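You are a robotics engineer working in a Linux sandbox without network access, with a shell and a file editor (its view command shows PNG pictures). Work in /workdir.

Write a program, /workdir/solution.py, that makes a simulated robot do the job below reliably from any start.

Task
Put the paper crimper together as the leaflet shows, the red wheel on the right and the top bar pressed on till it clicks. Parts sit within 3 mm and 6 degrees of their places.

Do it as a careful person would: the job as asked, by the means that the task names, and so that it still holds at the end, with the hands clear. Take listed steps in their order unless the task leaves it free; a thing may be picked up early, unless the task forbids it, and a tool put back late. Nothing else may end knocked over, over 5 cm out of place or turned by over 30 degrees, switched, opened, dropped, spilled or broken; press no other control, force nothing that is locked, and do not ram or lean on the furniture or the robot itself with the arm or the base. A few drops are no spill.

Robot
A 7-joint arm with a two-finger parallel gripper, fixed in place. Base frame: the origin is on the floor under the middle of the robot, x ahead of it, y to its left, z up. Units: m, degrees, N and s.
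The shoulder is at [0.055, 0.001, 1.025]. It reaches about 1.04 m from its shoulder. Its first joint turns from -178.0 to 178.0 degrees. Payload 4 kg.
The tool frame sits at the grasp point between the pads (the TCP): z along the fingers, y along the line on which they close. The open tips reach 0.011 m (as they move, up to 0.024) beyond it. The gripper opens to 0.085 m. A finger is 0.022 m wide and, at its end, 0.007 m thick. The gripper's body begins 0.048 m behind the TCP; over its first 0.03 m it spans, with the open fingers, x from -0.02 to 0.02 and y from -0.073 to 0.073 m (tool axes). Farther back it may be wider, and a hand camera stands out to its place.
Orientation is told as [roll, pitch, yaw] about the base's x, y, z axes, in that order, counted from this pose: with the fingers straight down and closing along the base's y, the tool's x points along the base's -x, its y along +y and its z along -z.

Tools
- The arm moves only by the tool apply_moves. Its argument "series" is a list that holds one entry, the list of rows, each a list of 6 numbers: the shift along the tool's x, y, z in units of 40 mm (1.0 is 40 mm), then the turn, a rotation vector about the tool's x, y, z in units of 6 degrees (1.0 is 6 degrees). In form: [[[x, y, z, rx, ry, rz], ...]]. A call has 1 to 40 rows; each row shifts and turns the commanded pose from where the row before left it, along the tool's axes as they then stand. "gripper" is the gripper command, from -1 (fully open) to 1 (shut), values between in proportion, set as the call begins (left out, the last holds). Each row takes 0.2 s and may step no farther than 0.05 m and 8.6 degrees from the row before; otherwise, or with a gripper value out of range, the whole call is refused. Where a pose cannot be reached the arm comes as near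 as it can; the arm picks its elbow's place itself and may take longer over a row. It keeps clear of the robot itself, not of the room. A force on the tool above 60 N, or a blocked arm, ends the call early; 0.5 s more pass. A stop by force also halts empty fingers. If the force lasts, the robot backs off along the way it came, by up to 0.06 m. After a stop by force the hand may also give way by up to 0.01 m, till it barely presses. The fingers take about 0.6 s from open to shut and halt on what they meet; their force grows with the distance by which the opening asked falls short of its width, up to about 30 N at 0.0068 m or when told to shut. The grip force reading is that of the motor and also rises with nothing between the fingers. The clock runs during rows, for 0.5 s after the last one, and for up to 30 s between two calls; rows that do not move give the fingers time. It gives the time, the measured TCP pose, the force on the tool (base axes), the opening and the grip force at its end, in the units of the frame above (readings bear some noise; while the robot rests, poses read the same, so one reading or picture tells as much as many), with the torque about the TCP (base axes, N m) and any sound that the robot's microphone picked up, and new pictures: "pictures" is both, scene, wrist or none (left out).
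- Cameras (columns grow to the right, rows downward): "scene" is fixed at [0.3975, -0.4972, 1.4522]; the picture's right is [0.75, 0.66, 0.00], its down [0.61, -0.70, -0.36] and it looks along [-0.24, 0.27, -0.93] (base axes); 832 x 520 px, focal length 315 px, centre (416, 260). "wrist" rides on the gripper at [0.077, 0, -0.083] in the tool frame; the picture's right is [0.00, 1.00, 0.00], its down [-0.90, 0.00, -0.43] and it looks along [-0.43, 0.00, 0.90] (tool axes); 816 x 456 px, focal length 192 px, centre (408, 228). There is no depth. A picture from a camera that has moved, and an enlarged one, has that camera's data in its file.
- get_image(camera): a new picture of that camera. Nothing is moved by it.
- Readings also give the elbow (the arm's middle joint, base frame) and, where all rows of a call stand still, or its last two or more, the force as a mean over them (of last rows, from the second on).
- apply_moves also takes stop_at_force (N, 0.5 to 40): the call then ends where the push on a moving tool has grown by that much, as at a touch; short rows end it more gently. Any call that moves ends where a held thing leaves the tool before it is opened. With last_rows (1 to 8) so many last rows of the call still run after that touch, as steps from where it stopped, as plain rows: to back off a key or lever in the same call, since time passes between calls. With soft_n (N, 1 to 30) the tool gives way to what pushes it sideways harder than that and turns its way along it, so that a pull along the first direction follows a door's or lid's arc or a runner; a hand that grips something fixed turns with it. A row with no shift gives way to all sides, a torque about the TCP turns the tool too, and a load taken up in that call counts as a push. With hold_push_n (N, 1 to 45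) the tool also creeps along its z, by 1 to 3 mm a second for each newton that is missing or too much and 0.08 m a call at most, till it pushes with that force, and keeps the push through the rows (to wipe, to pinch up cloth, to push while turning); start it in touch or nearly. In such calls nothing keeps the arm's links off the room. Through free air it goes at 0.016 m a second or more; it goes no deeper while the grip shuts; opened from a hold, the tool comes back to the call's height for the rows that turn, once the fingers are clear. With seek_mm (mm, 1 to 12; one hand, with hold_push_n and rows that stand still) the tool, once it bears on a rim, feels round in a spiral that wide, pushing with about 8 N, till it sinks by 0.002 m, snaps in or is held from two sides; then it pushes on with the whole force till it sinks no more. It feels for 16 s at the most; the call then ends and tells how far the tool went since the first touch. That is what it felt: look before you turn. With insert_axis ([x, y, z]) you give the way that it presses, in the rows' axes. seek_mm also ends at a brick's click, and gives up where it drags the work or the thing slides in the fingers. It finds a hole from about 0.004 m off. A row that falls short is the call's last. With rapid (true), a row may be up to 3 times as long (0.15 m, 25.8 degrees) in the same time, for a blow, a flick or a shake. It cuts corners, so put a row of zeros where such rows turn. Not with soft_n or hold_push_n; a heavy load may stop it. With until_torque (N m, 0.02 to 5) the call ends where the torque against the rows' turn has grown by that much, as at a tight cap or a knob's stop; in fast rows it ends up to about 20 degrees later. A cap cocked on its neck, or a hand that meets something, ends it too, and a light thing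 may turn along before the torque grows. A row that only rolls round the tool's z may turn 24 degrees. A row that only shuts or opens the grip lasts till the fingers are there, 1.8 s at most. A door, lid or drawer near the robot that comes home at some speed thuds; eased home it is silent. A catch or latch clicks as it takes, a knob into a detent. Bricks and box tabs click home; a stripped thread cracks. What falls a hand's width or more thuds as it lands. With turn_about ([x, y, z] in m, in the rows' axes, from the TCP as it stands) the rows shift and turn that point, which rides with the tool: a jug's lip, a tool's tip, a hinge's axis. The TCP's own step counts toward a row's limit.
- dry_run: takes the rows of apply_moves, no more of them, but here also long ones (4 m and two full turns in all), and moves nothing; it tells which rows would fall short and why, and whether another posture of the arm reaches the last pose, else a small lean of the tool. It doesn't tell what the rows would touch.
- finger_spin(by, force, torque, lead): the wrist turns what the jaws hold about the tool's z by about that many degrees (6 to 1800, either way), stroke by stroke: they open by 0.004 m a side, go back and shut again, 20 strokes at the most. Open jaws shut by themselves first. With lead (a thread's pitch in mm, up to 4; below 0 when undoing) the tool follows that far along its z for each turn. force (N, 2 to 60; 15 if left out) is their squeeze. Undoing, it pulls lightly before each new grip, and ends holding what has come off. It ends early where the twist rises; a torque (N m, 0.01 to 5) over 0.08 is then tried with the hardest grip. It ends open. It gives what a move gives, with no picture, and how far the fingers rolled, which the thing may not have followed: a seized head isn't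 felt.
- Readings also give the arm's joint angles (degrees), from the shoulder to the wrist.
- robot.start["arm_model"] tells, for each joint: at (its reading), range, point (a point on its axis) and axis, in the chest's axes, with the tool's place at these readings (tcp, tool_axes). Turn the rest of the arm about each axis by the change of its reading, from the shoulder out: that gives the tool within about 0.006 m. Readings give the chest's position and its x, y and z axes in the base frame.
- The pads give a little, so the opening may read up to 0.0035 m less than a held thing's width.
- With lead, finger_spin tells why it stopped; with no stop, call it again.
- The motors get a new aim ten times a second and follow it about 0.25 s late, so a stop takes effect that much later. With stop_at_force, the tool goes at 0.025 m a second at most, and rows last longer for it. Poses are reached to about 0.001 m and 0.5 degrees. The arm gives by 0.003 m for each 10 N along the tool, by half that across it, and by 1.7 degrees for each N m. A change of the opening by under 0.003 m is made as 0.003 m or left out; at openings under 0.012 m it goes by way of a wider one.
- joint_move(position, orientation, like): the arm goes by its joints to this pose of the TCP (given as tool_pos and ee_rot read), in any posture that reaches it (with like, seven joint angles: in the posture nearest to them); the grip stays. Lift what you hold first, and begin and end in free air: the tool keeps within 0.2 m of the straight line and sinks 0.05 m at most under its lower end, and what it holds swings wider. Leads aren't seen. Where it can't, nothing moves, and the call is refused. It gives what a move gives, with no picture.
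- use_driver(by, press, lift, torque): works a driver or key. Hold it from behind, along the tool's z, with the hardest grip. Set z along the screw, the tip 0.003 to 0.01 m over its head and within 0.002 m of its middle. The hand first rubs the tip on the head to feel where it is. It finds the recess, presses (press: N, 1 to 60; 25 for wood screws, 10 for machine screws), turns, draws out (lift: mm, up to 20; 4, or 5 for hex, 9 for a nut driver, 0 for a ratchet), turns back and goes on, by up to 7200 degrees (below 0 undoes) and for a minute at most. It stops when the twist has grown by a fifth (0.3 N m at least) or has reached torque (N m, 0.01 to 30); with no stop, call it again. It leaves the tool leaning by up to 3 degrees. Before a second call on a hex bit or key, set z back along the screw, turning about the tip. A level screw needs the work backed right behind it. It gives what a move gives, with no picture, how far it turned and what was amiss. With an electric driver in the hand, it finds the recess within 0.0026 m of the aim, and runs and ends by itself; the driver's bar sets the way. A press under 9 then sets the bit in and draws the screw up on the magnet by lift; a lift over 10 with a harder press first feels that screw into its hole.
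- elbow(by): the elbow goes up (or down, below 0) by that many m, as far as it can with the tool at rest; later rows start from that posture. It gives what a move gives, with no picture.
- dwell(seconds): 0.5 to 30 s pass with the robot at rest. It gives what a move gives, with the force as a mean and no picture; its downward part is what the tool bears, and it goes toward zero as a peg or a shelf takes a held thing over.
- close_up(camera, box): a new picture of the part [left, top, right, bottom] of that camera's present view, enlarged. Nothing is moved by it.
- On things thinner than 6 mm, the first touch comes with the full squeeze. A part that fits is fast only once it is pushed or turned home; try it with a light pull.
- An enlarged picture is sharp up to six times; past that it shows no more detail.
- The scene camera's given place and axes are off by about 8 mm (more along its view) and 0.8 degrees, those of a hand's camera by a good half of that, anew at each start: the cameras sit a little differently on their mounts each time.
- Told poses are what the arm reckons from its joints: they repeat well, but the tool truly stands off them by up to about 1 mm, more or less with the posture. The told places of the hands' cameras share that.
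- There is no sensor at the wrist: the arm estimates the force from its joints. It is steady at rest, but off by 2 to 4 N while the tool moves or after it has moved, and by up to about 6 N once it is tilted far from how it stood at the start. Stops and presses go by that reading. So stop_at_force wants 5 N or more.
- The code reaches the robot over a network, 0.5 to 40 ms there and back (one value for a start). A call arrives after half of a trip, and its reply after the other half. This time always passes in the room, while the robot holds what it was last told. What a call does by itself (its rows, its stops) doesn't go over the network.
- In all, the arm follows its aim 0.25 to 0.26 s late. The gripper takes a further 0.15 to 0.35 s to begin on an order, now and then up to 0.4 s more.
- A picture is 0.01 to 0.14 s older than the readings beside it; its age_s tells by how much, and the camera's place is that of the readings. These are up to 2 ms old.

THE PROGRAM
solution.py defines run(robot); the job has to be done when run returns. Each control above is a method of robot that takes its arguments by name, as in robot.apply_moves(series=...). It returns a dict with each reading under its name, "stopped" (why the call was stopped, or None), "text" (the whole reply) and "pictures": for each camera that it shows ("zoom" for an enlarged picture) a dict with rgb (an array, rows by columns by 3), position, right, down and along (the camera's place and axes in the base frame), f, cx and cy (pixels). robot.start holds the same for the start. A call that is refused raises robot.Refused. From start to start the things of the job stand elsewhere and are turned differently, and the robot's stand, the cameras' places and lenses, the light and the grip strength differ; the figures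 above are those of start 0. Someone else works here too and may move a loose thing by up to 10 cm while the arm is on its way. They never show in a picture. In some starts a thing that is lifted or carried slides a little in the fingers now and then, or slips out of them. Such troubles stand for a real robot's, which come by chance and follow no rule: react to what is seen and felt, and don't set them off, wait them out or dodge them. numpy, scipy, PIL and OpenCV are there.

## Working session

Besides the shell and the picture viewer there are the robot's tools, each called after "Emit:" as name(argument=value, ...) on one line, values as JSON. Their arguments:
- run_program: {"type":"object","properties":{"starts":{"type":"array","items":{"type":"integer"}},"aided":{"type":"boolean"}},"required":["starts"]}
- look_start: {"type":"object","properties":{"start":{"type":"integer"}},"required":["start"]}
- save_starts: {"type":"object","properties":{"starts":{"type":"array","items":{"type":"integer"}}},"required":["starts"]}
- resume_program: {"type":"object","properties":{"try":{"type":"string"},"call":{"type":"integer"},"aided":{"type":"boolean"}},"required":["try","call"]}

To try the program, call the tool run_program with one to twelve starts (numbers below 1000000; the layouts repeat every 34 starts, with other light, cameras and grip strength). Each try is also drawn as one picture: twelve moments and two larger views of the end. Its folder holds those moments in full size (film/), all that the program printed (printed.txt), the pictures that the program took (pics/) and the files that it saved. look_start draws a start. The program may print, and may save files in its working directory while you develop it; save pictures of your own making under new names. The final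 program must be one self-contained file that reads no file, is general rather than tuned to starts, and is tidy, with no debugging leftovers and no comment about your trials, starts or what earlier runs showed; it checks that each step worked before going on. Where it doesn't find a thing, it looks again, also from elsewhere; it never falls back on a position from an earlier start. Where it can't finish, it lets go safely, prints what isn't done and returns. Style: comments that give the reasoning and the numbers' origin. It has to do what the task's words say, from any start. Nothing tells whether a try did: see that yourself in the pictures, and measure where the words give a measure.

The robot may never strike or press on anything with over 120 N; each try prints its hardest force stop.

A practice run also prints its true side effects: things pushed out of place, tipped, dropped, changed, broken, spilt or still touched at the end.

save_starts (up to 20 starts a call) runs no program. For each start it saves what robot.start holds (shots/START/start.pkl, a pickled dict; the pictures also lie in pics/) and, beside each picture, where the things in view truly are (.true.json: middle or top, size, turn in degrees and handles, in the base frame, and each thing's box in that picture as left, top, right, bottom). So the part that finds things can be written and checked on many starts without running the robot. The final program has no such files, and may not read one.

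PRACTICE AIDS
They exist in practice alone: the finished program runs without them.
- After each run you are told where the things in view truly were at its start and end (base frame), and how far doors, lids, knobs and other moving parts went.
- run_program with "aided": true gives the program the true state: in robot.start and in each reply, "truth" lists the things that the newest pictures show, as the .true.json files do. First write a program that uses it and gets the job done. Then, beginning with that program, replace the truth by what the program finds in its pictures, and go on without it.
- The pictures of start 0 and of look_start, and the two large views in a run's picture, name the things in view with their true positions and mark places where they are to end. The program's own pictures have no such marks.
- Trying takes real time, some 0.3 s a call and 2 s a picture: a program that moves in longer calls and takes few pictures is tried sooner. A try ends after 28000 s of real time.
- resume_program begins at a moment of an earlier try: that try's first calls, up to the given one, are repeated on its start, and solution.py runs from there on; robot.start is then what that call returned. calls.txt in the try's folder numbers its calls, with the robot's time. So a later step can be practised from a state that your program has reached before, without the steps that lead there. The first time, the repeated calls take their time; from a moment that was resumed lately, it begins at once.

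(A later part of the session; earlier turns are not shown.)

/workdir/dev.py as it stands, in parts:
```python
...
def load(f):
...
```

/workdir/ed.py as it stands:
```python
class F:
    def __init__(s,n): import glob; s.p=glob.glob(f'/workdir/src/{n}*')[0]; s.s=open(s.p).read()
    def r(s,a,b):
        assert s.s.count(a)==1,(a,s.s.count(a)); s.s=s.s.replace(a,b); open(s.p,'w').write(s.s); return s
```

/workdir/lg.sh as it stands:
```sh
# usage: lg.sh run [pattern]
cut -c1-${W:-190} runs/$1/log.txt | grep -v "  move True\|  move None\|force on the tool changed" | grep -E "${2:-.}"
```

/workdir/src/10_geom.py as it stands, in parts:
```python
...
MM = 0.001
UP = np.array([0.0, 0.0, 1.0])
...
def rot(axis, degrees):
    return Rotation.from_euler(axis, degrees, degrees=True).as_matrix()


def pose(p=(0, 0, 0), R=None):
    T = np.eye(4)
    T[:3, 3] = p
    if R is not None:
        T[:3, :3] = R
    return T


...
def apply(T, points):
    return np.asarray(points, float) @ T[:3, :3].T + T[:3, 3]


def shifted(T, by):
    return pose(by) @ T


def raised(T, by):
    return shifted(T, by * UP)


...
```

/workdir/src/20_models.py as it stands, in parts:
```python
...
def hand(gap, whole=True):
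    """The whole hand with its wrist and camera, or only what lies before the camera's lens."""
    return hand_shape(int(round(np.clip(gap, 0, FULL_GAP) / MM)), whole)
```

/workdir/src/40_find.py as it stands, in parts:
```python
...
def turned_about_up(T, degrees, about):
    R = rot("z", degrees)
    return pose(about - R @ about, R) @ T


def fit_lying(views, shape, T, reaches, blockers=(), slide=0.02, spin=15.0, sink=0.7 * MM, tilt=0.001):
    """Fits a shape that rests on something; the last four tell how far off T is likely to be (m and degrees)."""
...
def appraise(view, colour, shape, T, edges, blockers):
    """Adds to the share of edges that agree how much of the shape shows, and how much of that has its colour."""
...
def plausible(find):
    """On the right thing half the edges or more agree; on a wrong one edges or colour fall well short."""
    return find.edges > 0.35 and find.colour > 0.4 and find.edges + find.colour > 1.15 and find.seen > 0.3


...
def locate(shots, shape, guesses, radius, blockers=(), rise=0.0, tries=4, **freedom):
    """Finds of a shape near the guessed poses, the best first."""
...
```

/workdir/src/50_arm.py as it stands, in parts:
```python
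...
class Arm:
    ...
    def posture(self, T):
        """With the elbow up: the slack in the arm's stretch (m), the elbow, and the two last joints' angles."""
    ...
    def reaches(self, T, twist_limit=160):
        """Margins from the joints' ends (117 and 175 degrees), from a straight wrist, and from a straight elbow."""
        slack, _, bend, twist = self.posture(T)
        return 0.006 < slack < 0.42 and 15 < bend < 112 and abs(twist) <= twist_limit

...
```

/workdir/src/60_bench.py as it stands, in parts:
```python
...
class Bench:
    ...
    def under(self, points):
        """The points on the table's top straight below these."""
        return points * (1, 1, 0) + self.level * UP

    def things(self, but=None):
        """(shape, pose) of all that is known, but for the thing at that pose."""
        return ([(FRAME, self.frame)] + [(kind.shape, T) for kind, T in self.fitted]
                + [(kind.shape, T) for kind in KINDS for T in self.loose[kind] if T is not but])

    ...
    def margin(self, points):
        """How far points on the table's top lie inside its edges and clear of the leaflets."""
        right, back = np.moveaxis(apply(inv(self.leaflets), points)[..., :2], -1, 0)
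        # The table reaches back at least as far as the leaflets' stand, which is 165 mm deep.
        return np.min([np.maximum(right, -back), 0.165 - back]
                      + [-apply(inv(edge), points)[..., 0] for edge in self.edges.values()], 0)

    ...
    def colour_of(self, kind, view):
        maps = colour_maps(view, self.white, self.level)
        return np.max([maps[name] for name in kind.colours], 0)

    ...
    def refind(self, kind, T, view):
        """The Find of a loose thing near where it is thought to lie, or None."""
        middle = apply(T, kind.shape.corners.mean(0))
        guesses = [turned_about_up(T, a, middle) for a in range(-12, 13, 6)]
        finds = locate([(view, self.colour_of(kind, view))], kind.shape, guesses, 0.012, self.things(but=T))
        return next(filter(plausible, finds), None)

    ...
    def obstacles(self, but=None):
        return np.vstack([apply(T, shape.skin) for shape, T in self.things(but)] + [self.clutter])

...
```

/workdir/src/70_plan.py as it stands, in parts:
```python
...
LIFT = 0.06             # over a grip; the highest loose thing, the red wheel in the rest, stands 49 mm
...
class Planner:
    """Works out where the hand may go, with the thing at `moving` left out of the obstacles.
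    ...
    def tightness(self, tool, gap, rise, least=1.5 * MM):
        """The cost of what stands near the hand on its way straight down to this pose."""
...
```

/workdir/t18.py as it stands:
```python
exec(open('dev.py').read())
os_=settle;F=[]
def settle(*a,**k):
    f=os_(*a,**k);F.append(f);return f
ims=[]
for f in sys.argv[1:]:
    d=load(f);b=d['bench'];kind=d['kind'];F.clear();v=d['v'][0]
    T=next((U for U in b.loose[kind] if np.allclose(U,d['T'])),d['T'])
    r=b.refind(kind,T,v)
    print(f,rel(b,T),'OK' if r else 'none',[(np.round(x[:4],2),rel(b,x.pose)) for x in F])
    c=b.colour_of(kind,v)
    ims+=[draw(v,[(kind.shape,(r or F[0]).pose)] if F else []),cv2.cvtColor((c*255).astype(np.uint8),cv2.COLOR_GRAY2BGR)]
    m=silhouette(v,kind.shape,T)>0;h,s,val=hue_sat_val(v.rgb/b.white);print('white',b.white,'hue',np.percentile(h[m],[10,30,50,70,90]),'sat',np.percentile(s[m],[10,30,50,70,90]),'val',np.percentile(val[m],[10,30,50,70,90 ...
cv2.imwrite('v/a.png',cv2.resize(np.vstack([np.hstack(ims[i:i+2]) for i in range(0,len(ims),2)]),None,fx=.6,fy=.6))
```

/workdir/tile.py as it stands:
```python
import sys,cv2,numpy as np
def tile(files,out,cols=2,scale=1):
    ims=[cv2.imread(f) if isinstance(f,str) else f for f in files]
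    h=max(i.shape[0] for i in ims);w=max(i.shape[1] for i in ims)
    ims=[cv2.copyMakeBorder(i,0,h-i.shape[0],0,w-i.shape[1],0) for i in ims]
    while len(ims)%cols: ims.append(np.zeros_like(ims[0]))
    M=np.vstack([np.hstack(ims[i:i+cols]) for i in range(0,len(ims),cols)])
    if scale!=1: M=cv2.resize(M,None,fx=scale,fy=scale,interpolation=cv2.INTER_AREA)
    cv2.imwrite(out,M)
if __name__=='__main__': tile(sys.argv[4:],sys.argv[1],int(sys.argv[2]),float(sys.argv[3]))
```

View /workdir/v/a.png

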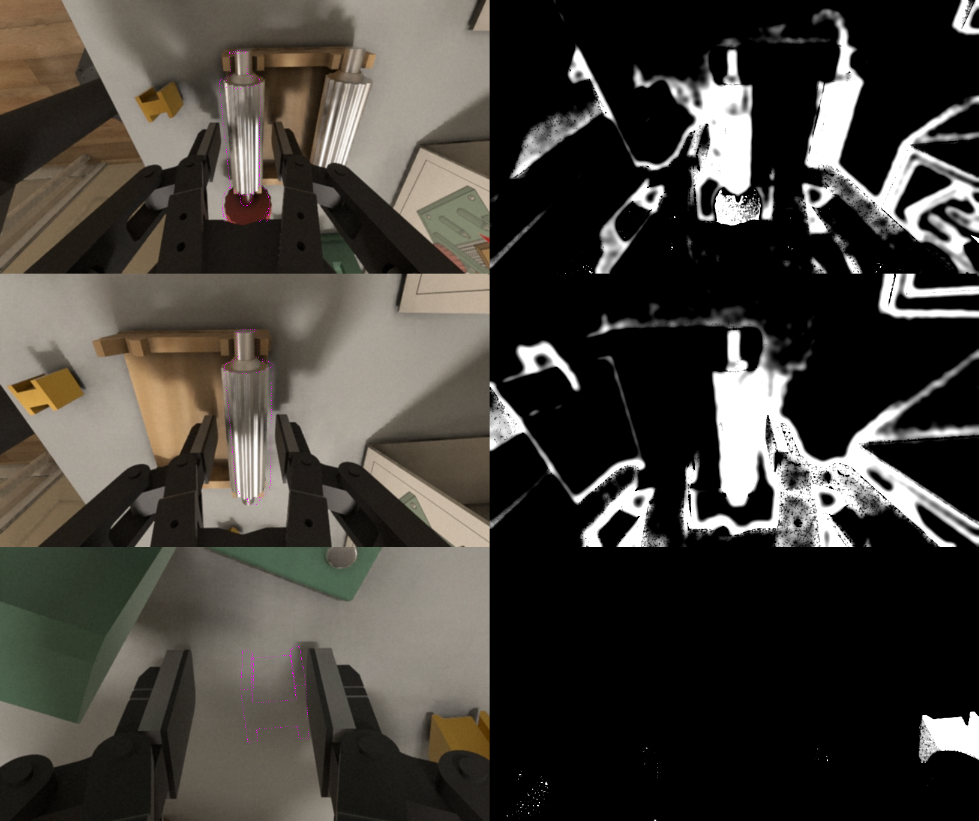

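```bash
cd /workdir; python - <<'E'
from ed import F
F('60').r('''        finds = locate([(view, self.colour_of(kind, view))], kind.shape, guesses, 0.012, self.things(but=T))
        return next(filter(plausible, finds), None)
''','''        shots, things = [(view, self.colour_of(kind, view))], self.things(but=T)
        finds = [settle(shots, kind.shape, T, things)] + locate(shots, kind.shape, guesses, 0.012, things)
        return max(filter(plausible, finds), key=lambda find: find.merit, default=None)
''')
F('50').r('''    def reaches(self, T, twist_limit=160):
        """Margins from the joints' ends (117 and 175 degrees), from a straight wrist, and from a straight elbow."""
        slack, _, bend, twist = self.posture(T)
        return 0.006 < slack < 0.42 and 15 < bend < 112 and abs(twist) <= twist_limit
''','''    def reaches(self, T, spare):
        """Keeps `spare` (mm and degrees) from a straight elbow, a straight wrist and the joints' ends (117 and 175)."""
        slack, _, bend, twist = self.posture(T)
        return spare * MM < slack < 0.42 and 10 + spare < bend < 117 - spare and abs(twist) < 168 - spare
''')
F('70').r('''        self.obstacles = bench.obstacles(but=moving)
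''','''        self.obstacles = bench.obstacles(but=moving)
        # A part never sits in the fingers quite as planned, so plans made before the grip keep more in hand.
        self.spare = 2 if moving is None else 7
''').r('''        if not (self.arm.reaches(tool) and self.arm.reaches(raised(tool, rise))):''','''        if not (self.arm.reaches(tool, self.spare) and self.arm.reaches(raised(tool, rise), self.spare)):''').r("+ max(0, 15 - slack / MM) +","+ 2 * max(0, 15 - slack / MM) +").r('''    def tightness(self, tool, gap, rise, least=1.5 * MM):''','''    def tightness(self, tool, gap, rise):''').r("            if room < least:\n","            if room < 0.22 * self.spare * MM:\n").r('''            if 0.4 < radius < 0.72 and bench.margin(bench.under(points)).min() > 0.015:
                room = taken.query(points[:, :2], distance_upper_bound=0.06)[0].min()
                if room > 0.026:
                    places.append((max(0, 50 - room / MM) + 50 * np.linalg.norm(T[:3, 3] - near), T))
''','''            margin = bench.margin(bench.under(points)).min()
            if 0.4 < radius < 0.72 and margin > 0.015:
                room = taken.query(points[:, :2], distance_upper_bound=0.06)[0].min()
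                if room > 0.026:
                    cost = max(0, 50 - room / MM) + 0.5 * max(0, 60 - margin / MM) + 50 * np.linalg.norm(T[:3, 3] - near)
                    places.append((cost, T))
''')
F('80').r('''        if Planner(arm, bench, now).tightness(tool, grip.gap, LIFT, least=0.5 * MM) == np.inf:
''','''        if Planner(arm, bench, now, spare=2).tightness(tool, grip.gap, LIFT) == np.inf:
''').r("arm, planner = self.arm, Planner(self.arm, self.bench)\n        correction","arm, planner = self.arm, Planner(self.arm, self.bench, spare=2)\n        correction")
F('70').r('''        # A part never sits in the fingers quite as planned, so plans made before the grip keep more in hand.
        self.spare = 2 if moving is None else 7
''','').r("def __init__(self, arm, bench, moving=None):\n        self.arm, self.bench = arm, bench","def __init__(self, arm, bench, moving=None, spare=7):\n        self.arm, self.bench, self.spare = arm, bench, spare").r('''a millimetre of room short of 8 costs as much as 5.
''','''a millimetre of room short of 8 costs as much as 5.
    Nothing turns out quite as planned, so plans keep more `spare` reach and room than is asked when they are carried out.
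''')
E
grep -n "reaches(" src/*.py | grep -v "def "; python t18.py runs/018_start19/k{04,13}_refind.pkl | grep runs | cut -c1-200;  for s in 9 28; do echo == $s; W=170 sh lg.sh 018_start$s "TAKE|SETBACK|IDENT|ASIDE|PUSH|FEEL|None|FAIL|move False"; done
```

```text
src/70_plan.py:31:        if not (self.arm.reaches(tool, self.spare) and self.arm.reaches(raised(tool, rise), self.spare)):
src/x_collect.py:34:        print(arm.reaches(T),arm.follow([T]),arm.reply['joint angles'],arm.posture(arm.tool))
src/x_collect.py:39:        while not arm.reaches(T): T=shifted(T,-0.01*arm.outward(p))
runs/018_start19/k04_refind.pkl [-253.2 -89.3 26.4|-0.0 0.0 -4.8] OK [(array([1.11, 0.44, 0.82, 0.87]), '[-252.3 -89.7 26.3|-0.0 0.0 -4.7]'), (array([0.96, 0.27, 0.86, 0.86]), '[-252.2 -92.4 26.1|-0.0
runs/018_start19/k13_refind.pkl [-247.8 -25.7 26.6|0.0 0.0 175.4] OK [(array([1.39, 0.65, 0.88, 1.  ]), '[-248.1 -25.5 27.1|0.0 0.0 175.4]'), (array([1.08, 0.34, 0.9 , 0.98]), '[-248.0 -22.7 26.7|0.0 
== 9
[32s c16] ASIDE top bar [91.6 -81.8 0.2|-0.0 0.0 88.2]
[32s c17] TAKE top bar [91.6 -81.8 0.2|-0.0 0.0 88.2] cost 12 pitch 0 w 0.044 gap 0.06
[67s c18] TAKE red-wheeled roller [-199.9 -104.5 26.9|-0.0 0.0 27.7] cost 11 pitch 0 w 0.024 gap 0.04
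[100s c31] TAKE plain roller [-231.0 -46.9 27.2|0.0 -0.0 -153.7] cost 14 pitch 0 w 0.024 gap 0.04
[106s c31] refind plain roller None d12
[106s c31] SETBACK the part is gone
[115s c44] TAKE plain roller [-231.4 -47.0 27.2|0.0 -0.0 -152.8] cost 14 pitch 0 w 0.024 gap 0.04
[133s c45] refind plain roller None d15
[133s c45] SETBACK the part is gone
[166s c78] IDENT plain roller [-231.4 -46.7 30.0|-0.0 0.0 44.9] e0.77 c0.95 s1.00 [-229.6 -48.3 26.2|-5.8 0.0 -152.3] ['d18', 'd19', 'd20']
[166s c79] TAKE plain roller [-229.6 -48.3 26.2|-5.8 0.0 -152.3] cost 20 pitch 0 w 0.024 gap 0.04
[224s c91] TAKE bearing block [-40.1 -117.8 0.0|0.0 0.0 156.0] cost 20 pitch 0 w 0.0187 gap 0.035
[245s c93] TAKE bearing block [-90.1 -68.5 -0.0|0.0 0.0 175.6] cost 41 pitch 10 w 0.0187 gap 0.035
[266s c94] TAKE feed plate [236.6 -95.1 -0.4|-0.0 0.0 39.4] cost 27 pitch 0 w 0.0085 gap 0.025
[278s c95]   move False [132.2 -88.1 160.3|-0.0 -0.0 -62.7] gap 0.0 F [-1.8, -0.7, -0.4] j [ 21  58 -12  41  10  82  44] stopped in row 6: the held thing left the tool; t
[278s c95] SETBACK stopped on the way
[307s c110] IDENT feed plate [215.1 -86.9 30.0|-0.0 0.0 44.9] e0.86 c0.98 s1.00 [214.9 -87.1 -0.6|-0.0 0.0 36.4] ['d40', 'd41', 'd42']
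[307s c110] TAKE feed plate [214.9 -87.1 -0.6|-0.0 0.0 36.4] cost 27 pitch 0 w 0.0085 gap 0.025
[335s c112] TAKE top bar [74.5 -159.0 -0.2|0.0 0.0 179.8] cost 12 pitch 0 w 0.044 gap 0.06
[349s c112]   move False [37.8 -68.0 144.7|-1.4 -0.2 179.9] gap 0.0 F [-1.0, 1.6, -0.3] j [ 39  55  17  50 -15  76 -71] stopped in row 8: the held thing left the tool; th
[349s c112] SETBACK stopped on the way
[376s c123] IDENT top bar [54.2 -102.5 30.0|-0.0 0.0 44.9] e0.85 c0.98 s0.97 [54.4 -102.1 -0.1|0.0 -0.0 179.5] ['d52', 'd53', 'd54']
[376s c125] TAKE top bar [54.4 -102.1 -0.1|0.0 -0.0 179.5] cost 61 pitch 0 w 0.044 gap 0.06
[395s c126] SETBACK the fingers did not come down round the part
[422s c137] IDENT top bar [54.5 -101.8 30.0|-0.0 0.0 44.9] e0.85 c0.98 s0.97 [54.3 -102.1 -0.2|0.0 0.0 179.5] ['d59', 'd60', 'd61']
[422s c139] TAKE top bar [54.3 -102.1 -0.2|0.0 0.0 179.5] cost 61 pitch 0 w 0.044 gap 0.06
== 28
[30s c15] TAKE red-wheeled roller [-150.8 -124.0 27.2|0.0 -0.0 3.3] cost 5 pitch 0 w 0.024 gap 0.04
[77s c27] TAKE plain roller [-153.2 -58.0 27.1|-0.0 0.0 -177.3] cost 12 pitch 0 w 0.024 gap 0.04
[115s c38] TAKE bearing block [48.9 -186.3 0.0|-0.0 0.0 156.1] cost 15 pitch 0 w 0.0187 gap 0.035
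[125s c39]   move False [49.4 -185.7 97.3|0.2 0.2 -113.7] gap 0.0 F [-1.4, -0.7, -1.1] j [34 38 10 94 -8 48  0] stopped in row 7: the held thing left the tool; the comman
[125s c39] SETBACK the part was not lifted
[158s c57] IDENT bearing block [-289.7 -28.6 30.0|-0.0 -0.0 45.0] e0.76 c0.64 s1.00 [-289.7 -28.4 0.5|-0.0 -0.0 56.9] ['d17', 'd18', 'd19']
[183s c63] IDENT bearing block [28.1 -165.0 30.0|-0.0 -0.0 45.0] e0.77 c0.80 s1.00 [38.6 -174.0 10.3|-149.1 90.0 0.0] ['d20', 'd21', 'd22']
[183s c64] TAKE bearing block [-289.7 -28.4 0.5|-0.0 -0.0 56.9] cost 16 pitch 0 w 0.0187 gap 0.035
[204s c64]   move False [-136.7 -0.7 145.7|-0.2 0.1 -70.5] gap 0.0 F [0.4, -0.2, -0.7] j [48 57 -2 44  2 79 15] stopped in row 8: the held thing left the tool; the comman
[204s c64] SETBACK stopped on the way
[235s c82] IDENT bearing block [-183.4 -6.2 30.0|-0.0 -0.0 45.0] e0.87 c0.65 s1.00 [-182.8 -6.0 0.4|-0.0 0.0 -149.2] ['d27', 'd28', 'd29']
[260s c129] IDENT bearing block [28.1 -165.0 30.0|-0.0 -0.0 45.0] e0.81 c0.88 s1.00 [38.5 -174.3 10.2|164.8 89.4 -46.3] ['d30', 'd31', 'd32']
[260s c129] TAKE bearing block [-182.8 -6.0 0.4|-0.0 0.0 -149.2] cost 16 pitch 0 w 0.0187 gap 0.035
[311s c130] ASIDE bearing block [38.5 -174.3 10.2|164.8 89.4 -46.3]
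[311s c132] TAKE bearing block [38.5 -174.3 10.2|164.8 89.4 -46.3] cost 64 pitch 45 w 0.02 gap 0.036
[348s c138] TAKE bearing block [50.0 -160.0 0.0|0.0 0.0 0.0] cost 15 pitch 0 w 0.0187 gap 0.035
[371s c139] TAKE feed plate [236.3 -75.5 -0.3|0.0 0.0 -106.8] cost 28 pitch 0 w 0.0085 gap 0.025
[394s c141] ASIDE top bar [270.6 82.3 -0.2|-0.0 0.0 142.1]
[394s c142] PUSH ('[283.0 129.6 25.4|180.0 -30.0 75.0]', np.float64(0.05720821848083872), '[269.0 77.4 25.4|180.0 -30.0 75.0]')
[419s c147] ASIDE top bar [262.4 51.5 -0.2|-0.0 0.0 163.1]
[419s c148] PUSH ('[247.0 108.0 25.8|180.0 -30.0 105.0]', np.float64(0.05535749191961899), '[284.2 -31.1 25.8|180.0 -30.0 105.0]')
[450s c153] TAKE top bar [287.9 -56.6 0.2|-0.0 0.0 -164.7] cost 4 pitch 0 w 0.044 gap 0.06
```

```bash
cd /workdir; python t18.py runs/018_start9/k{12,15}_refind.pkl | cut -c1-300; cut -c1-170 runs/018_start9/log.txt | awk -F'[[s]' '$2>=376 && $2<=396 || $2>=430 && $2<445'
```

```text
runs/018_start9/k12_refind.pkl [-231.0 -46.9 27.2|0.0 -0.0 -153.7] OK [(array([1.15, 0.37, 0.96, 1.  ]), '[-230.8 -46.7 27.6|0.0 -0.0 -152.9]'), (array([1.11, 0.33, 0.96, 0.99]), '[-231.2 -46.0 27.5|0.0 -0.0 -153.8]')]
white [1.081 1.008 0.909] hue [ 10.845  27.551  31.044  34.219 236.524] sat [0.019 0.039 0.077 0.099 0.131] val [110.877 141.34  151.606 166.887 207.114]
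runs/018_start9/k15_refind.pkl [-231.4 -47.0 27.2|0.0 -0.0 -152.8] OK [(array([1.23, 0.45, 0.97, 0.98]), '[-230.3 -47.9 26.7|0.0 -0.0 -150.7]'), (array([1.09, 0.31, 0.96, 0.99]), '[-231.2 -46.3 27.1|0.0 -0.0 -153.6]')]
white [1.081 1.008 0.909] hue [ 11.531  27.839  31.356  34.609 221.915] sat [0.02  0.043 0.075 0.097 0.127] val [116.883 151.37  160.825 177.419 222.639]
[376s c118]   move True [63.5 -103.2 136.2|0.1 0.0 -3.7] gap 85.1 F [-2.0, 0.0, -0.3] j [ 20  54 -24  56  20  73  90]   
[376s c123] IDENT top bar [54.2 -102.5 30.0|-0.0 0.0 44.9] e0.85 c0.98 s0.97 [54.4 -102.1 -0.1|0.0 -0.0 179.5] ['d52', 'd53', 'd54']
[376s c125] TAKE top bar [54.4 -102.1 -0.1|0.0 -0.0 179.5] cost 61 pitch 0 w 0.044 gap 0.06
[390s c125]   move True [98.3 -102.6 83.6|-0.2 0.1 179.5] gap 59.9 F [-0.2, 0.8, -0.2] j [ 33  56  14  58 -12  67 -66]   
[390s c125] refind top bar e0.91 c0.98 s1.00 [54.5 -102.3 0.3|0.0 -0.0 179.5] d55
[391s c125]   move True [98.5 -102.4 54.3|0.0 -0.0 179.5] gap 59.9 F [-1.2, 1.1, -0.7] j [ 32  58  13  59 -13  64 -65]   
[393s c125]   move True [99.0 -102.5 24.6|0.0 -0.0 179.5] gap 59.9 F [-0.1, 0.5, -0.4] j [ 32  61  13  60 -13  60 -65]   
[393s c126] refind top bar e0.53 c0.86 s1.00 [69.0 -102.7 0.2|0.0 -0.0 179.5] d56
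[395s c126]   move True [99.0 -102.4 84.5|0.0 -0.0 179.5] gap 59.9 F [-0.8, 2.0, -0.7] j [ 32  56  14  58 -12  67 -66]   
[395s c126] SETBACK the fingers did not come down round the part
[396s c126]   move True [99.0 -103.0 140.6|0.0 -0.0 179.5] gap 59.9 F [-2.8, 0.9, -1.0] j [ 32  53  14  54 -12  74 -66]   
[432s c139]   move True [98.8 -102.1 83.8|-0.0 0.0 -0.6] gap 59.9 F [-1.4, 2.1, 1.8] j [ 17  59 -25  56  23  69  95]   
[432s c139] refind top bar e0.94 c0.99 s1.00 [54.4 -102.3 0.2|0.0 0.0 179.5] d62
[434s c139]   move True [98.7 -102.2 54.2|-0.0 0.0 -0.6] gap 59.9 F [-2.2, 0.7, 1.9] j [ 17  61 -24  58  24  65  95]   
[435s c139]   move True [98.8 -102.1 23.8|-0.0 0.0 -0.6] gap 59.9 F [-1.6, 0.6, -0.9] j [ 17  63 -24  59  24  62  94]   
[435s c139] refind top bar e0.93 c0.94 s1.00 [54.3 -102.5 0.1|0.0 -0.0 179.5] d63
[437s c139]   move None [98.8 -102.1 24.6|-0.0 0.1 -0.6] gap 44.0 F [-1.0, 0.5, -1.8] j [ 17  63 -24  59  24  62  94]   
[439s c139]   move True [98.7 -102.5 84.9|-0.0 0.0 -0.6] gap 44.0 F [-2.7, -0.3, -2.9] j [ 17  59 -25  56  23  69  95]   
```

View /workdir/v/a.png

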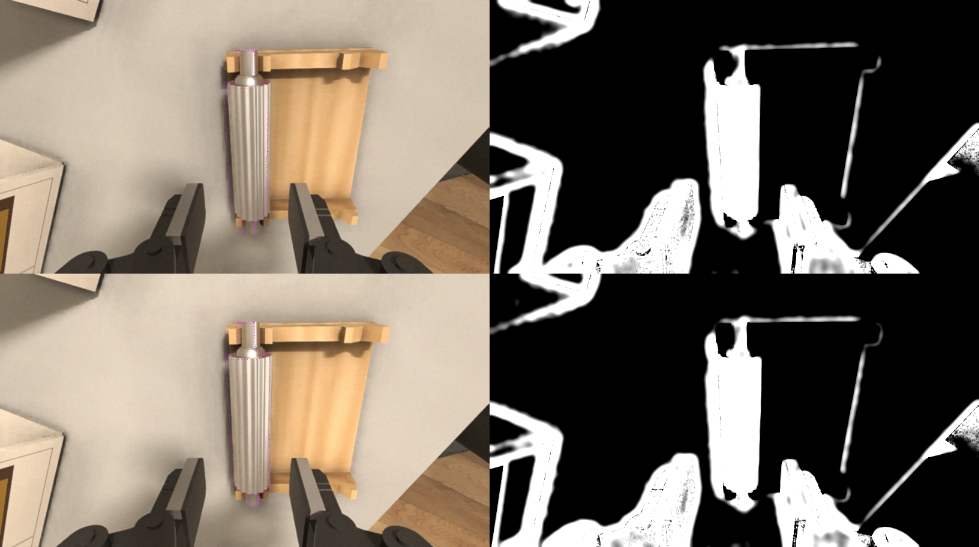

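```bash
cd /workdir; cat > t19.py <<'E'
exec(open('dev.py').read())
names={'plain roller':'plain fluted roller'}
def err(d,kind,T):
    c=apply(T,(kind.shape.corners.min(0)+kind.shape.corners.max(0))/2)
    e=[np.array(t['centre'])-c for t in d['truth'] or [] if t['name']==names.get(kind.name,kind.name)]
    return np.round(T[:3,:3].T@min(e,key=np.linalg.norm)*1000,1) if e else np.full(3,np.nan)
R=[]
for f in sys.argv[1:]:
    d=load(f);b=d['bench'];kind=d['kind'];v=d['v'][0]
    if not kind.rolls: continue
    T=next((U for U in b.loose[kind] if np.allclose(U,d['T'])),d['T'])
    r=b.refind(kind,T,v)
    if r is None: print(f,'none');continue
    th=b.things(but=T);c=b.colour_of(kind,v);best=r
    for dy,dyaw in itertools.product((0,-1.5,1.5,-3,3),(0,-1.5,1.5)):
        U,e=fit_lying([v],kind.shape,r.pose@pose((0,dy*MM,0),rot('z',dyaw)),[1.2,0.8,0.6],th)
        x=appraise(v,c,kind.shape,U,e,th)
        if x.merit>best.merit: best=x
    R.append((r.edges,best.edges,*err(d,kind,r.pose)[:2],*err(d,kind,best.pose)[:2]))
R=np.array(R);print(len(R));print(np.percentile(R[:,:2],[0,10,50,90],axis=0).T);print(np.nanpercentile(abs(R[:,2:]),[50,90,100],axis=0).T)
print(R[np.argsort(R[:,0])[:8]])
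E
export OMP_NUM_THREADS=1; python t19.py runs/018_*/k*_refind.pkl
```

```text
56
[[0.36  0.441 0.645 0.742]
 [0.481 0.537 0.669 0.766]]
[[0.5  1.2  1.7 ]
 [0.3  1.35 3.1 ]
 [0.45 1.2  1.7 ]
 [0.3  0.6  0.9 ]]
[[ 0.36   0.518  0.2    2.2    0.     0.   ]
 [ 0.367  0.513 -0.     2.6    0.1    0.3  ]
 [ 0.382  0.539 -0.1    1.2    0.1   -0.3  ]
 [ 0.403  0.585 -0.4    0.9   -0.1   -0.5  ]
 [ 0.421  0.5    1.4    0.6    1.2   -0.9  ]
 [ 0.438  0.497 -1.2    0.3   -0.5    0.2  ]
 [ 0.444  0.77   1.3    3.1    0.7   -0.2  ]
 [ 0.448  0.622 -0.     1.3   -0.1    0.4  ]]
```

```bash
cd /workdir; python - <<'E'
from ed import F
F('40').r('''def settle(shots, shape, T, blockers=(), **freedom):
    """The Find that a guessed pose leads to."""
    size = np.linalg.norm(np.ptp(shape.corners, axis=0)) / MM
    T, edges = fit_lying([view for view, _ in shots], shape, T, [max(2, size / 25), max(1.5, size / 50), 1, 0.6],
                         blockers, **freedom)
''','''def settle(shots, shape, T, blockers=(), reaches=None, **freedom):
    """The Find that a guessed pose leads to."""
    size = np.linalg.norm(np.ptp(shape.corners, axis=0)) / MM
    reaches = reaches or [max(2, size / 25), max(1.5, size / 50), 1, 0.6]
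    T, edges = fit_lying([view for view, _ in shots], shape, T, reaches, blockers, **freedom)
''').r('''def polish(''','''def best_of(finds):
    return max(finds, key=lambda find: find.merit)


def off_the_flutes(shots, shape, find, blockers):
    """A roller's flutes and its shadow run beside its outline, and a fit can stick on them: tries to either side."""
    T = find.pose
    starts = [shifted(turned_about_up(T, turn, T[:3, 3]), aside * MM * np.cross(UP, T[:3, 0]))
              for aside in (0, -1.5, 1.5, -3, 3) for turn in (0, -1.5, 1.5)]
    return best_of([find] + [settle(shots, shape, start, blockers, [1.2, 0.8, 0.6]) for start in starts])


def polish(''').r('''        find = max([find] + [settle(shots, shape, find.pose @ change, blockers, **freedom) for change in changes],
                   key=lambda other: other.merit)
''','''        find = best_of([find] + [settle(shots, shape, find.pose @ change, blockers, **freedom) for change in changes])
''')
F('60').r('''        finds = [settle(shots, kind.shape, T, things)] + locate(shots, kind.shape, guesses, 0.012, things)
        return max(filter(plausible, finds), key=lambda find: find.merit, default=None)
''','''        find = best_of([settle(shots, kind.shape, T, things)] + locate(shots, kind.shape, guesses, 0.012, things))
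        if kind.rolls:
            find = off_the_flutes(shots, kind.shape, find, things)
        return find if plausible(find) else None
''').r('''            yield from filter(plausible, locate([(view, colour)], kind.shape, guesses, max(0.01, 0.25 * length), self.things()))
''','''            finds = locate([(view, colour)], kind.shape, guesses, max(0.01, 0.25 * length), self.things())
            if kind.rolls and finds and finds[0].colour > 0.7:
                finds[0] = off_the_flutes([(view, colour)], kind.shape, finds[0], self.things())
            yield from filter(plausible, finds)
''').r("        best = max(finds, key=lambda find: find.merit)\n","        best = best_of(finds)\n")
E
export OMP_NUM_THREADS=1; (python t16.py runs/018_* > /tmp/a.txt &  for s in 12 15 16 21; do echo == $s; W=150 sh lg.sh 018_start$s "SETBACK|IDENT|ASIDE|PUSH|FEEL|None|FAIL|move False"; done; wait); cat /tmp/a.txt
```

```text
== 12
[33s c27] ASIDE red-wheeled roller [-244.9 -92.0 27.0|0.0 0.0 -22.9]
[33s c46] PUSH ('[-106.2 -107.4 35.6|158.8 -21.2 89.8]', 0.0, '[-180.2 -107.1 35.6|158.8 -21.2 89.8]')
[100s c58] refind red-wheeled roller None d06
[100s c59] SETBACK the part is gone
[154s c83]   move False [-0.8 -0.4 47.7|-0.2 0.4 0.1] gap 23.6 F [-0.3, 0.4, 0.0] j [ 20  54 -20  75  19  55  92] stopped in row 20: the force on the 
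[189s c95]   move False [0.3 -0.1 72.1|-0.2 -0.4 179.9] gap 23.6 F [-1.4, -0.6, 0.8] j [ 41  50  21  76 -20  57 -61] stopped in row 14: the force on t
[212s c97]   move False [-55.8 0.5 100.0|0.1 -0.6 -89.8] gap 18.8 F [-0.5, 0.0, 1.3] j [35 46 -1 76  1 58  9] stopped in row 11: the force on the tool
[232s c98]   move False [56.2 0.1 99.9|-0.1 -0.5 -90.3] gap 18.8 F [0.8, 0.8, 1.0] j [24 50 -1 68  1 63 19] stopped in row 11: the force on the tool c
[253s c100]   move False [-41.6 -47.7 71.0|0.1 -0.1 -90.1] gap 8.8 F [-0.2, 0.1, 1.0] j [32 44 -2 88  2 48 10] stopped in row 7: the force on the tool
[274s c101]   move False [0.2 -0.2 114.5|0.1 0.2 179.8] gap 44.0 F [0.3, -0.5, 1.5] j [ 40  47  20  73 -16  62 -64] stopped in row 8: the force on the
[285s c101]   move False [-0.3 -0.5 124.9|-0.0 -0.0 179.9] gap 0.0 F [-2.3, -1.0, 2.9] j [ 40  46  19  73 -15  64 -64] stopped in row 25: the force on
== 15
[77s c29]   move False [0.7 -0.2 47.8|-0.2 -0.4 0.0] gap 23.7 F [-0.5, -0.6, 0.6] j [42 56 -7 67  7 58 85] stopped in row 20: the force on the tool ch
[110s c41]   move False [1.9 0.2 71.2|-0.4 0.2 0.4] gap 23.7 F [-0.4, -0.3, -0.8] j [41 54 -9 66  8 61 86] stopped in row 14: the force on the tool ch
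[128s c42]   move False [-54.9 -25.5 145.2|0.3 0.0 -99.6] gap 0.0 F [0.1, -0.3, 0.0] j [ 59  46  16  69 -12  67  -7] stopped in row 7: the held thing 
[128s c42] SETBACK stopped on the way
[156s c98] IDENT bearing block [-145.3 -140.6 30.0|0.0 -0.0 45.0] e0.86 c0.53 s1.00 [-145.1 -140.7 0.3|-0.0 -0.0 133.5] ['d17', 'd18', 'd19']
[206s c146] IDENT bearing block [-62.4 -114.4 30.0|0.0 -0.0 45.0] e0.71 c0.57 s1.00 [-64.4 -115.1 25.6|180.0 0.0 176.6] ['d20', 'd21', 'd22']
[262s c152]   move False [-56.6 1.4 100.0|-0.3 -0.2 -90.2] gap 18.9 F [-0.2, -0.7, 0.7] j [52 52  5 64 -5 65 -3] stopped in row 11: the force on the t
[265s c152] ASIDE bearing block [-64.4 -115.1 25.6|180.0 0.0 176.6]
[280s c154]   move False [-83.3 -114.0 66.8|-0.0 54.9 176.9] gap 0.0 F [-1.0, -2.0, 0.0] j [  90   67   24   68   23   80 -132] stopped in row 5: the 
[280s c154] SETBACK the part was not lifted
[315s c213] IDENT bearing block [-57.3 -118.7 30.0|0.0 -0.0 45.0] e0.70 c0.62 s1.00 [-42.8 -125.2 9.8|-156.6 90.0 0.0] ['d32', 'd33', 'd34']
[315s c213] ASIDE bearing block [-42.8 -125.2 9.8|-156.6 90.0 0.0]
[367s c215]   move False [-67.0 -140.3 30.9|0.3 45.1 -180.0] gap 20.0 F [-0.8, -1.3, 0.7] j [ 100   67   45   85   -1   60 -114] stopped in row 8: the
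[394s c221]   move False [55.7 1.3 100.5|0.5 0.0 -90.1] gap 18.9 F [-0.3, -0.9, 0.3] j [41 52  1 64 -1 64  5] stopped in row 11: the force on the tool
[422s c222]   move False [-42.6 -48.5 71.9|0.2 0.4 -89.8] gap 8.8 F [0.0, -0.2, 0.0] j [ 33  52 -31  79  29  57 -25] stopped in row 7: the force on th
[447s c224]   move False [-0.8 0.3 114.3|-0.1 0.1 0.1] gap 44.0 F [-0.7, -1.6, 0.1] j [ 39  51 -13  64  11  66  83] stopped in row 8: the force on the
[458s c224]   move False [-0.3 0.7 124.7|0.0 -0.0 0.0] gap 0.0 F [0.0, -0.8, 3.0] j [ 39  51 -13  63  11  68  83] stopped in row 26: the force on the 
== 16
[75s c26]   move False [0.1 -0.0 48.2|-0.3 0.5 179.6] gap 24.1 F [0.3, -1.5, 2.6] j [ 41  52  20  77 -19  54 -62] stopped in row 20: the force on the 
[107s c38]   move False [0.6 0.4 75.8|0.3 1.7 179.8] gap 23.8 F [-1.0, -2.0, 0.4] j [ 42  50  21  76 -17  57 -64] stopped in row 14: the force on the 
[136s c45]   move False [-55.6 -4.1 103.1|0.4 10.0 -90.0] gap 18.7 F [1.0, -1.4, 1.8] j [34 40  0 90 -2 40 11] stopped in row 11: the force on the too
[148s c46]   move False [-18.4 -96.0 97.3|0.1 0.3 -117.4] gap 0.0 F [-0.8, -1.0, -0.1] j [34 37  7 97 -5 46 -7] stopped in row 7: the held thing left 
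[148s c46] SETBACK the part was not lifted
[178s c102] IDENT bearing block [-19.2 -97.5 30.0|0.0 0.0 45.1] e0.76 c0.50 s1.00 [-19.4 -97.1 -0.2|0.0 -0.0 152.7] ['d22', 'd23', 'd24']
[220s c103]   move False [-19.9 -97.2 97.9|-0.1 -0.1 -117.3] gap 0.0 F [0.3, -0.9, -0.3] j [ 30  36   2  97  -2  47 -10] stopped in row 7: the held th
[220s c103] SETBACK the part was not lifted
[250s c159] IDENT bearing block [-21.2 -97.3 30.0|0.0 0.0 45.1] e0.86 c0.49 s1.00 [-20.8 -97.4 0.2|0.0 -0.0 153.2] ['d29', 'd30', 'd31']
[300s c161]   move False [56.3 0.9 99.7|-0.2 0.1 -90.3] gap 18.7 F [-0.2, -0.8, 2.7] j [24 49 -2 69  2 62 19] stopped in row 11: the force on the tool
[321s c162]   move False [-41.0 -47.9 71.0|-0.3 0.3 -90.1] gap 8.6 F [0.3, -0.3, 2.0] j [31 43 -4 89  3 48 10] stopped in row 7: the force on the tool
[357s c177]   move False [1.3 0.2 116.5|0.2 -0.0 -180.0] gap 43.9 F [-0.5, -1.0, 2.9] j [ 38  46  16  73 -13  62 -66] stopped in row 7: the force on t
[368s c177]   move False [0.4 0.7 123.9|0.2 0.1 -180.0] gap 0.0 F [-2.2, -2.4, 4.4] j [ 38  46  16  72 -13  64 -66] stopped in row 25: the force on th
== 21
[79s c28]   move False [-0.3 -1.0 47.0|5.8 -0.4 0.1] gap 23.7 F [0.1, -0.5, -0.2] j [45 65 -1 44  2 64 89] stopped in row 20: the force on the tool ch
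[124s c45]   move False [0.1 0.3 71.5|-0.4 -0.1 179.9] gap 23.7 F [0.8, -0.8, -0.7] j [ 49  71  18  28 -18  82 -85] stopped in row 14: the force on th
[145s c47]   move False [-56.4 -3.4 99.8|0.3 10.1 -90.2] gap 18.8 F [1.9, -1.1, 1.5] j [50 58 -1 51  2 61 -6] stopped in row 11: the force on the tool
[169s c49]   move False [56.1 -3.3 99.7|0.2 10.2 -89.9] gap 18.8 F [0.6, -0.3, 0.9] j [39 58 -2 51  2 61  4] stopped in row 11: the force on the tool 
[192s c50]   move False [-41.5 -47.8 76.7|-0.1 -0.2 -90.2] gap 8.8 F [0.9, -0.7, -0.2] j [47 61 -4 48  3 71 -5] stopped in row 5: the force on the too
[209s c50] FEEL [-41.6 -48.9 70.6|0.6 -0.3 -88.6] None
[243s c65]   move False [8.7 -1.8 124.0|1.9 -1.0 -1.3] gap 44.0 F [0.8, -1.3, 1.3] j [ 41  67 -18  28  18  85  84] stopped in row 4: the force on the 
[249s c65] FEEL [5.6 -0.6 112.6|0.8 -0.4 -0.6] stopped in row 2: it sank and bears again, or is held from two sides; the commanded pose is now the mea
[259s c65]   move False [0.4 -1.1 125.0|1.3 -0.3 -0.6] gap 0.0 F [-0.4, -2.0, 3.3] j [ 42  68 -18  25  17  87  85] stopped in row 28: the force on the
10 291 49 -2 [200, 445] 288 45 -2 [200, 445]  re59/88 pl66/94 ro48/93 fe95/97 be92/82 be98/74 to86/100 956
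12 450 24 -5 [200, 445] 342 28 -5 [200, 447]  re67/84 pl65/88 ro42/93 fe88/95 be94/64 be92/66 to72/100 508
14 246 63 0 [200, 445] 240 63 0 [200, 445]  re81/90 pl78/94 ro53/95 fe91/97 be93/68 be88/73 to100/98 912
15 201 69 0 [199, 446] 198 71 0 [199, 446]  re66/94 pl80/95 ro46/88 fe97/95 be98/68 be89/70 to60/99 924
16 450 79 1 [200, 443] 228 72 1 [200, 445] true 203 75 re63/88 pl65/96 ro71/89 fe83/96 be81/75 be74/70 to84/100 904
17 213 59 -2 [199, 447] 210 59 -2 [199, 447]  re72/90 pl56/92 ro61/94 fe75/95 be91/67 be82/74 to87/100 928
18 282 57 -1 [199, 445] 276 57 -1 [199, 448] true 249 54 re74/92 pl64/96 ro43/86 fe90/96 be81/75 be82/72 to83/99 908
19 240 69 0 [200, 445] 237 71 0 [200, 448]  re47/79 pl80/87 ro71/95 fe87/94 be83/73 be85/65 to76/100 960
20 449 85 2 [200, 446] 236 78 2 [200, 448] true 212 72 re60/92 pl70/93 ro75/87 fe73/95 be89/74 be87/65 to83/99 932
21 347 78 4 [200, 448] 344 78 4 [200, 448]  re75/89 pl75/92 ro54/90 fe88/97 be91/69 be88/73 to93/99 736
28 162 51 1 [200, 445] 159 53 1 [200, 445]  re68/86 pl75/96 ro65/96 fe95/95 be96/84 be95/70 to100/99 956
9 249 46 -3 [200, 445] 243 42 -3 [200, 448]  re83/90 pl61/96 ro68/92 fe76/96 be96/77 be93/54 to92/98 1004
```

```bash
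cd /workdir; W=330 sh lg.sh 018_start12 | sed -n 1,14p; ls runs/018_start12 | head -30; python tile.py v/a.png 2 0.9 runs/018_start12/d0[1-6]*.jpg
```

```text
[25s c4] frame [560.5 291.6 739.4] -44.78 mount [  3.9   4.4 -15.8] [-0.6  0.3 -0.3]
[33s c17] stock red-w[-244.9 -92.0 27.0|0.0 0.0 -22.9] plain[-218.2 -31.7 26.9|-0.0 -0.0 152.9] rolle[-519.8 -21.2 0.1|-0.0 -0.0 -179.8] feed [197.3 -124.4 -0.4|-0.0 0.0 -46.0] beari[63.7 -103.5 -0.0|-0.0 -0.0 -162.8] beari[120.2 -162.0 0.1|-0.0 -0.0 -174.7] top b[187.8 -16.0 0.4|-0.0 -0.0 174.9] ['d01', 'd02'] [341.7 27.7 0.0|0
[33s c27] ASIDE red-wheeled roller [-244.9 -92.0 27.0|0.0 0.0 -22.9]
[33s c46] PUSH ('[-106.2 -107.4 35.6|158.8 -21.2 89.8]', 0.0, '[-180.2 -107.1 35.6|158.8 -21.2 89.8]')
[68s c47] refind red-wheeled roller e0.83 c0.60 s0.89 [-243.3 -90.3 27.5|0.0 -0.0 -24.1] d03
[83s c57] stock red-w[-289.4 -68.1 27.2|-0.0 0.0 -39.5] plain[-244.0 -17.8 26.9|0.0 -0.0 139.2] rolle[-264.8 -42.0 0.1|-0.0 -0.0 139.4] feed [197.3 -124.5 -0.3|-0.0 0.0 -45.8] beari[63.6 -103.6 -0.0|-0.0 -0.0 -163.0] beari[119.9 -161.2 -0.0|-0.0 -0.0 -173.6] top b[187.3 -15.3 -0.0|-0.0 -0.0 174.9] ['d04', 'd05'] [341.7 27.7 0.0|
[83s c58] TAKE red-wheeled roller [-289.4 -68.1 27.2|-0.0 0.0 -39.5] cost 4 pitch 0 w 0.024 gap 0.04
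[100s c58] refind red-wheeled roller None d06
[100s c59] SETBACK the part is gone
[108s c69] stock red-w[-288.0 -66.6 27.0|-0.0 0.0 -39.2] plain[-243.7 -17.8 27.1|0.0 -0.0 139.2] rolle[-264.6 -41.8 0.3|-0.0 -0.0 139.4] feed [197.3 -124.3 -0.4|-0.0 0.0 -45.8] beari[63.7 -103.3 -0.0|-0.0 -0.0 -163.4] beari[120.2 -161.8 0.0|-0.0 -0.0 -173.9] top b[187.7 -15.9 0.3|-0.0 -0.0 174.9] ['d07', 'd08'] [341.7 27.7 0.0|0
[108s c71] TAKE red-wheeled roller [-288.0 -66.6 27.0|-0.0 0.0 -39.2] cost 4 pitch 0 w 0.024 gap 0.04
[126s c71] refind red-wheeled roller e0.38 c0.86 s0.95 [-287.6 -66.2 26.3|-0.0 0.0 -39.1] d09
[129s c71] refind red-wheeled roller e0.63 c0.81 s0.77 [-286.8 -64.8 26.6|-0.0 0.0 -40.8] d10
[136s c77] hold e0.65 c0.89 s0.66 [0.4 0.3 112.7|-0.1 0.2 0.1] nom e0.65 max e0.65 slid [ 1.1  0.9 -0.3] [-0.   0.  -0.1] d11
calls.txt
d01_stock.jpg
d02_stock.jpg
d03_refind.jpg
d04_stock.jpg
d05_stock.jpg
d06_refind.jpg
d07_stock.jpg
d08_stock.jpg
d09_refind.jpg
d10_refind.jpg
d11_hold.jpg
d12_hold.jpg
d13_seated.jpg
d14_refind.jpg
d15_refind.jpg
d16_hold.jpg
d17_hold.jpg
d18_seated.jpg
d19_refind.jpg
d20_refind.jpg
d21_hold.jpg
d22_hold.jpg
d23_seated.jpg
d24_refind.jpg
d25_refind.jpg
d26_hold.jpg
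d27_hold.jpg
d28_seated.jpg
d29_refind.jpg
```

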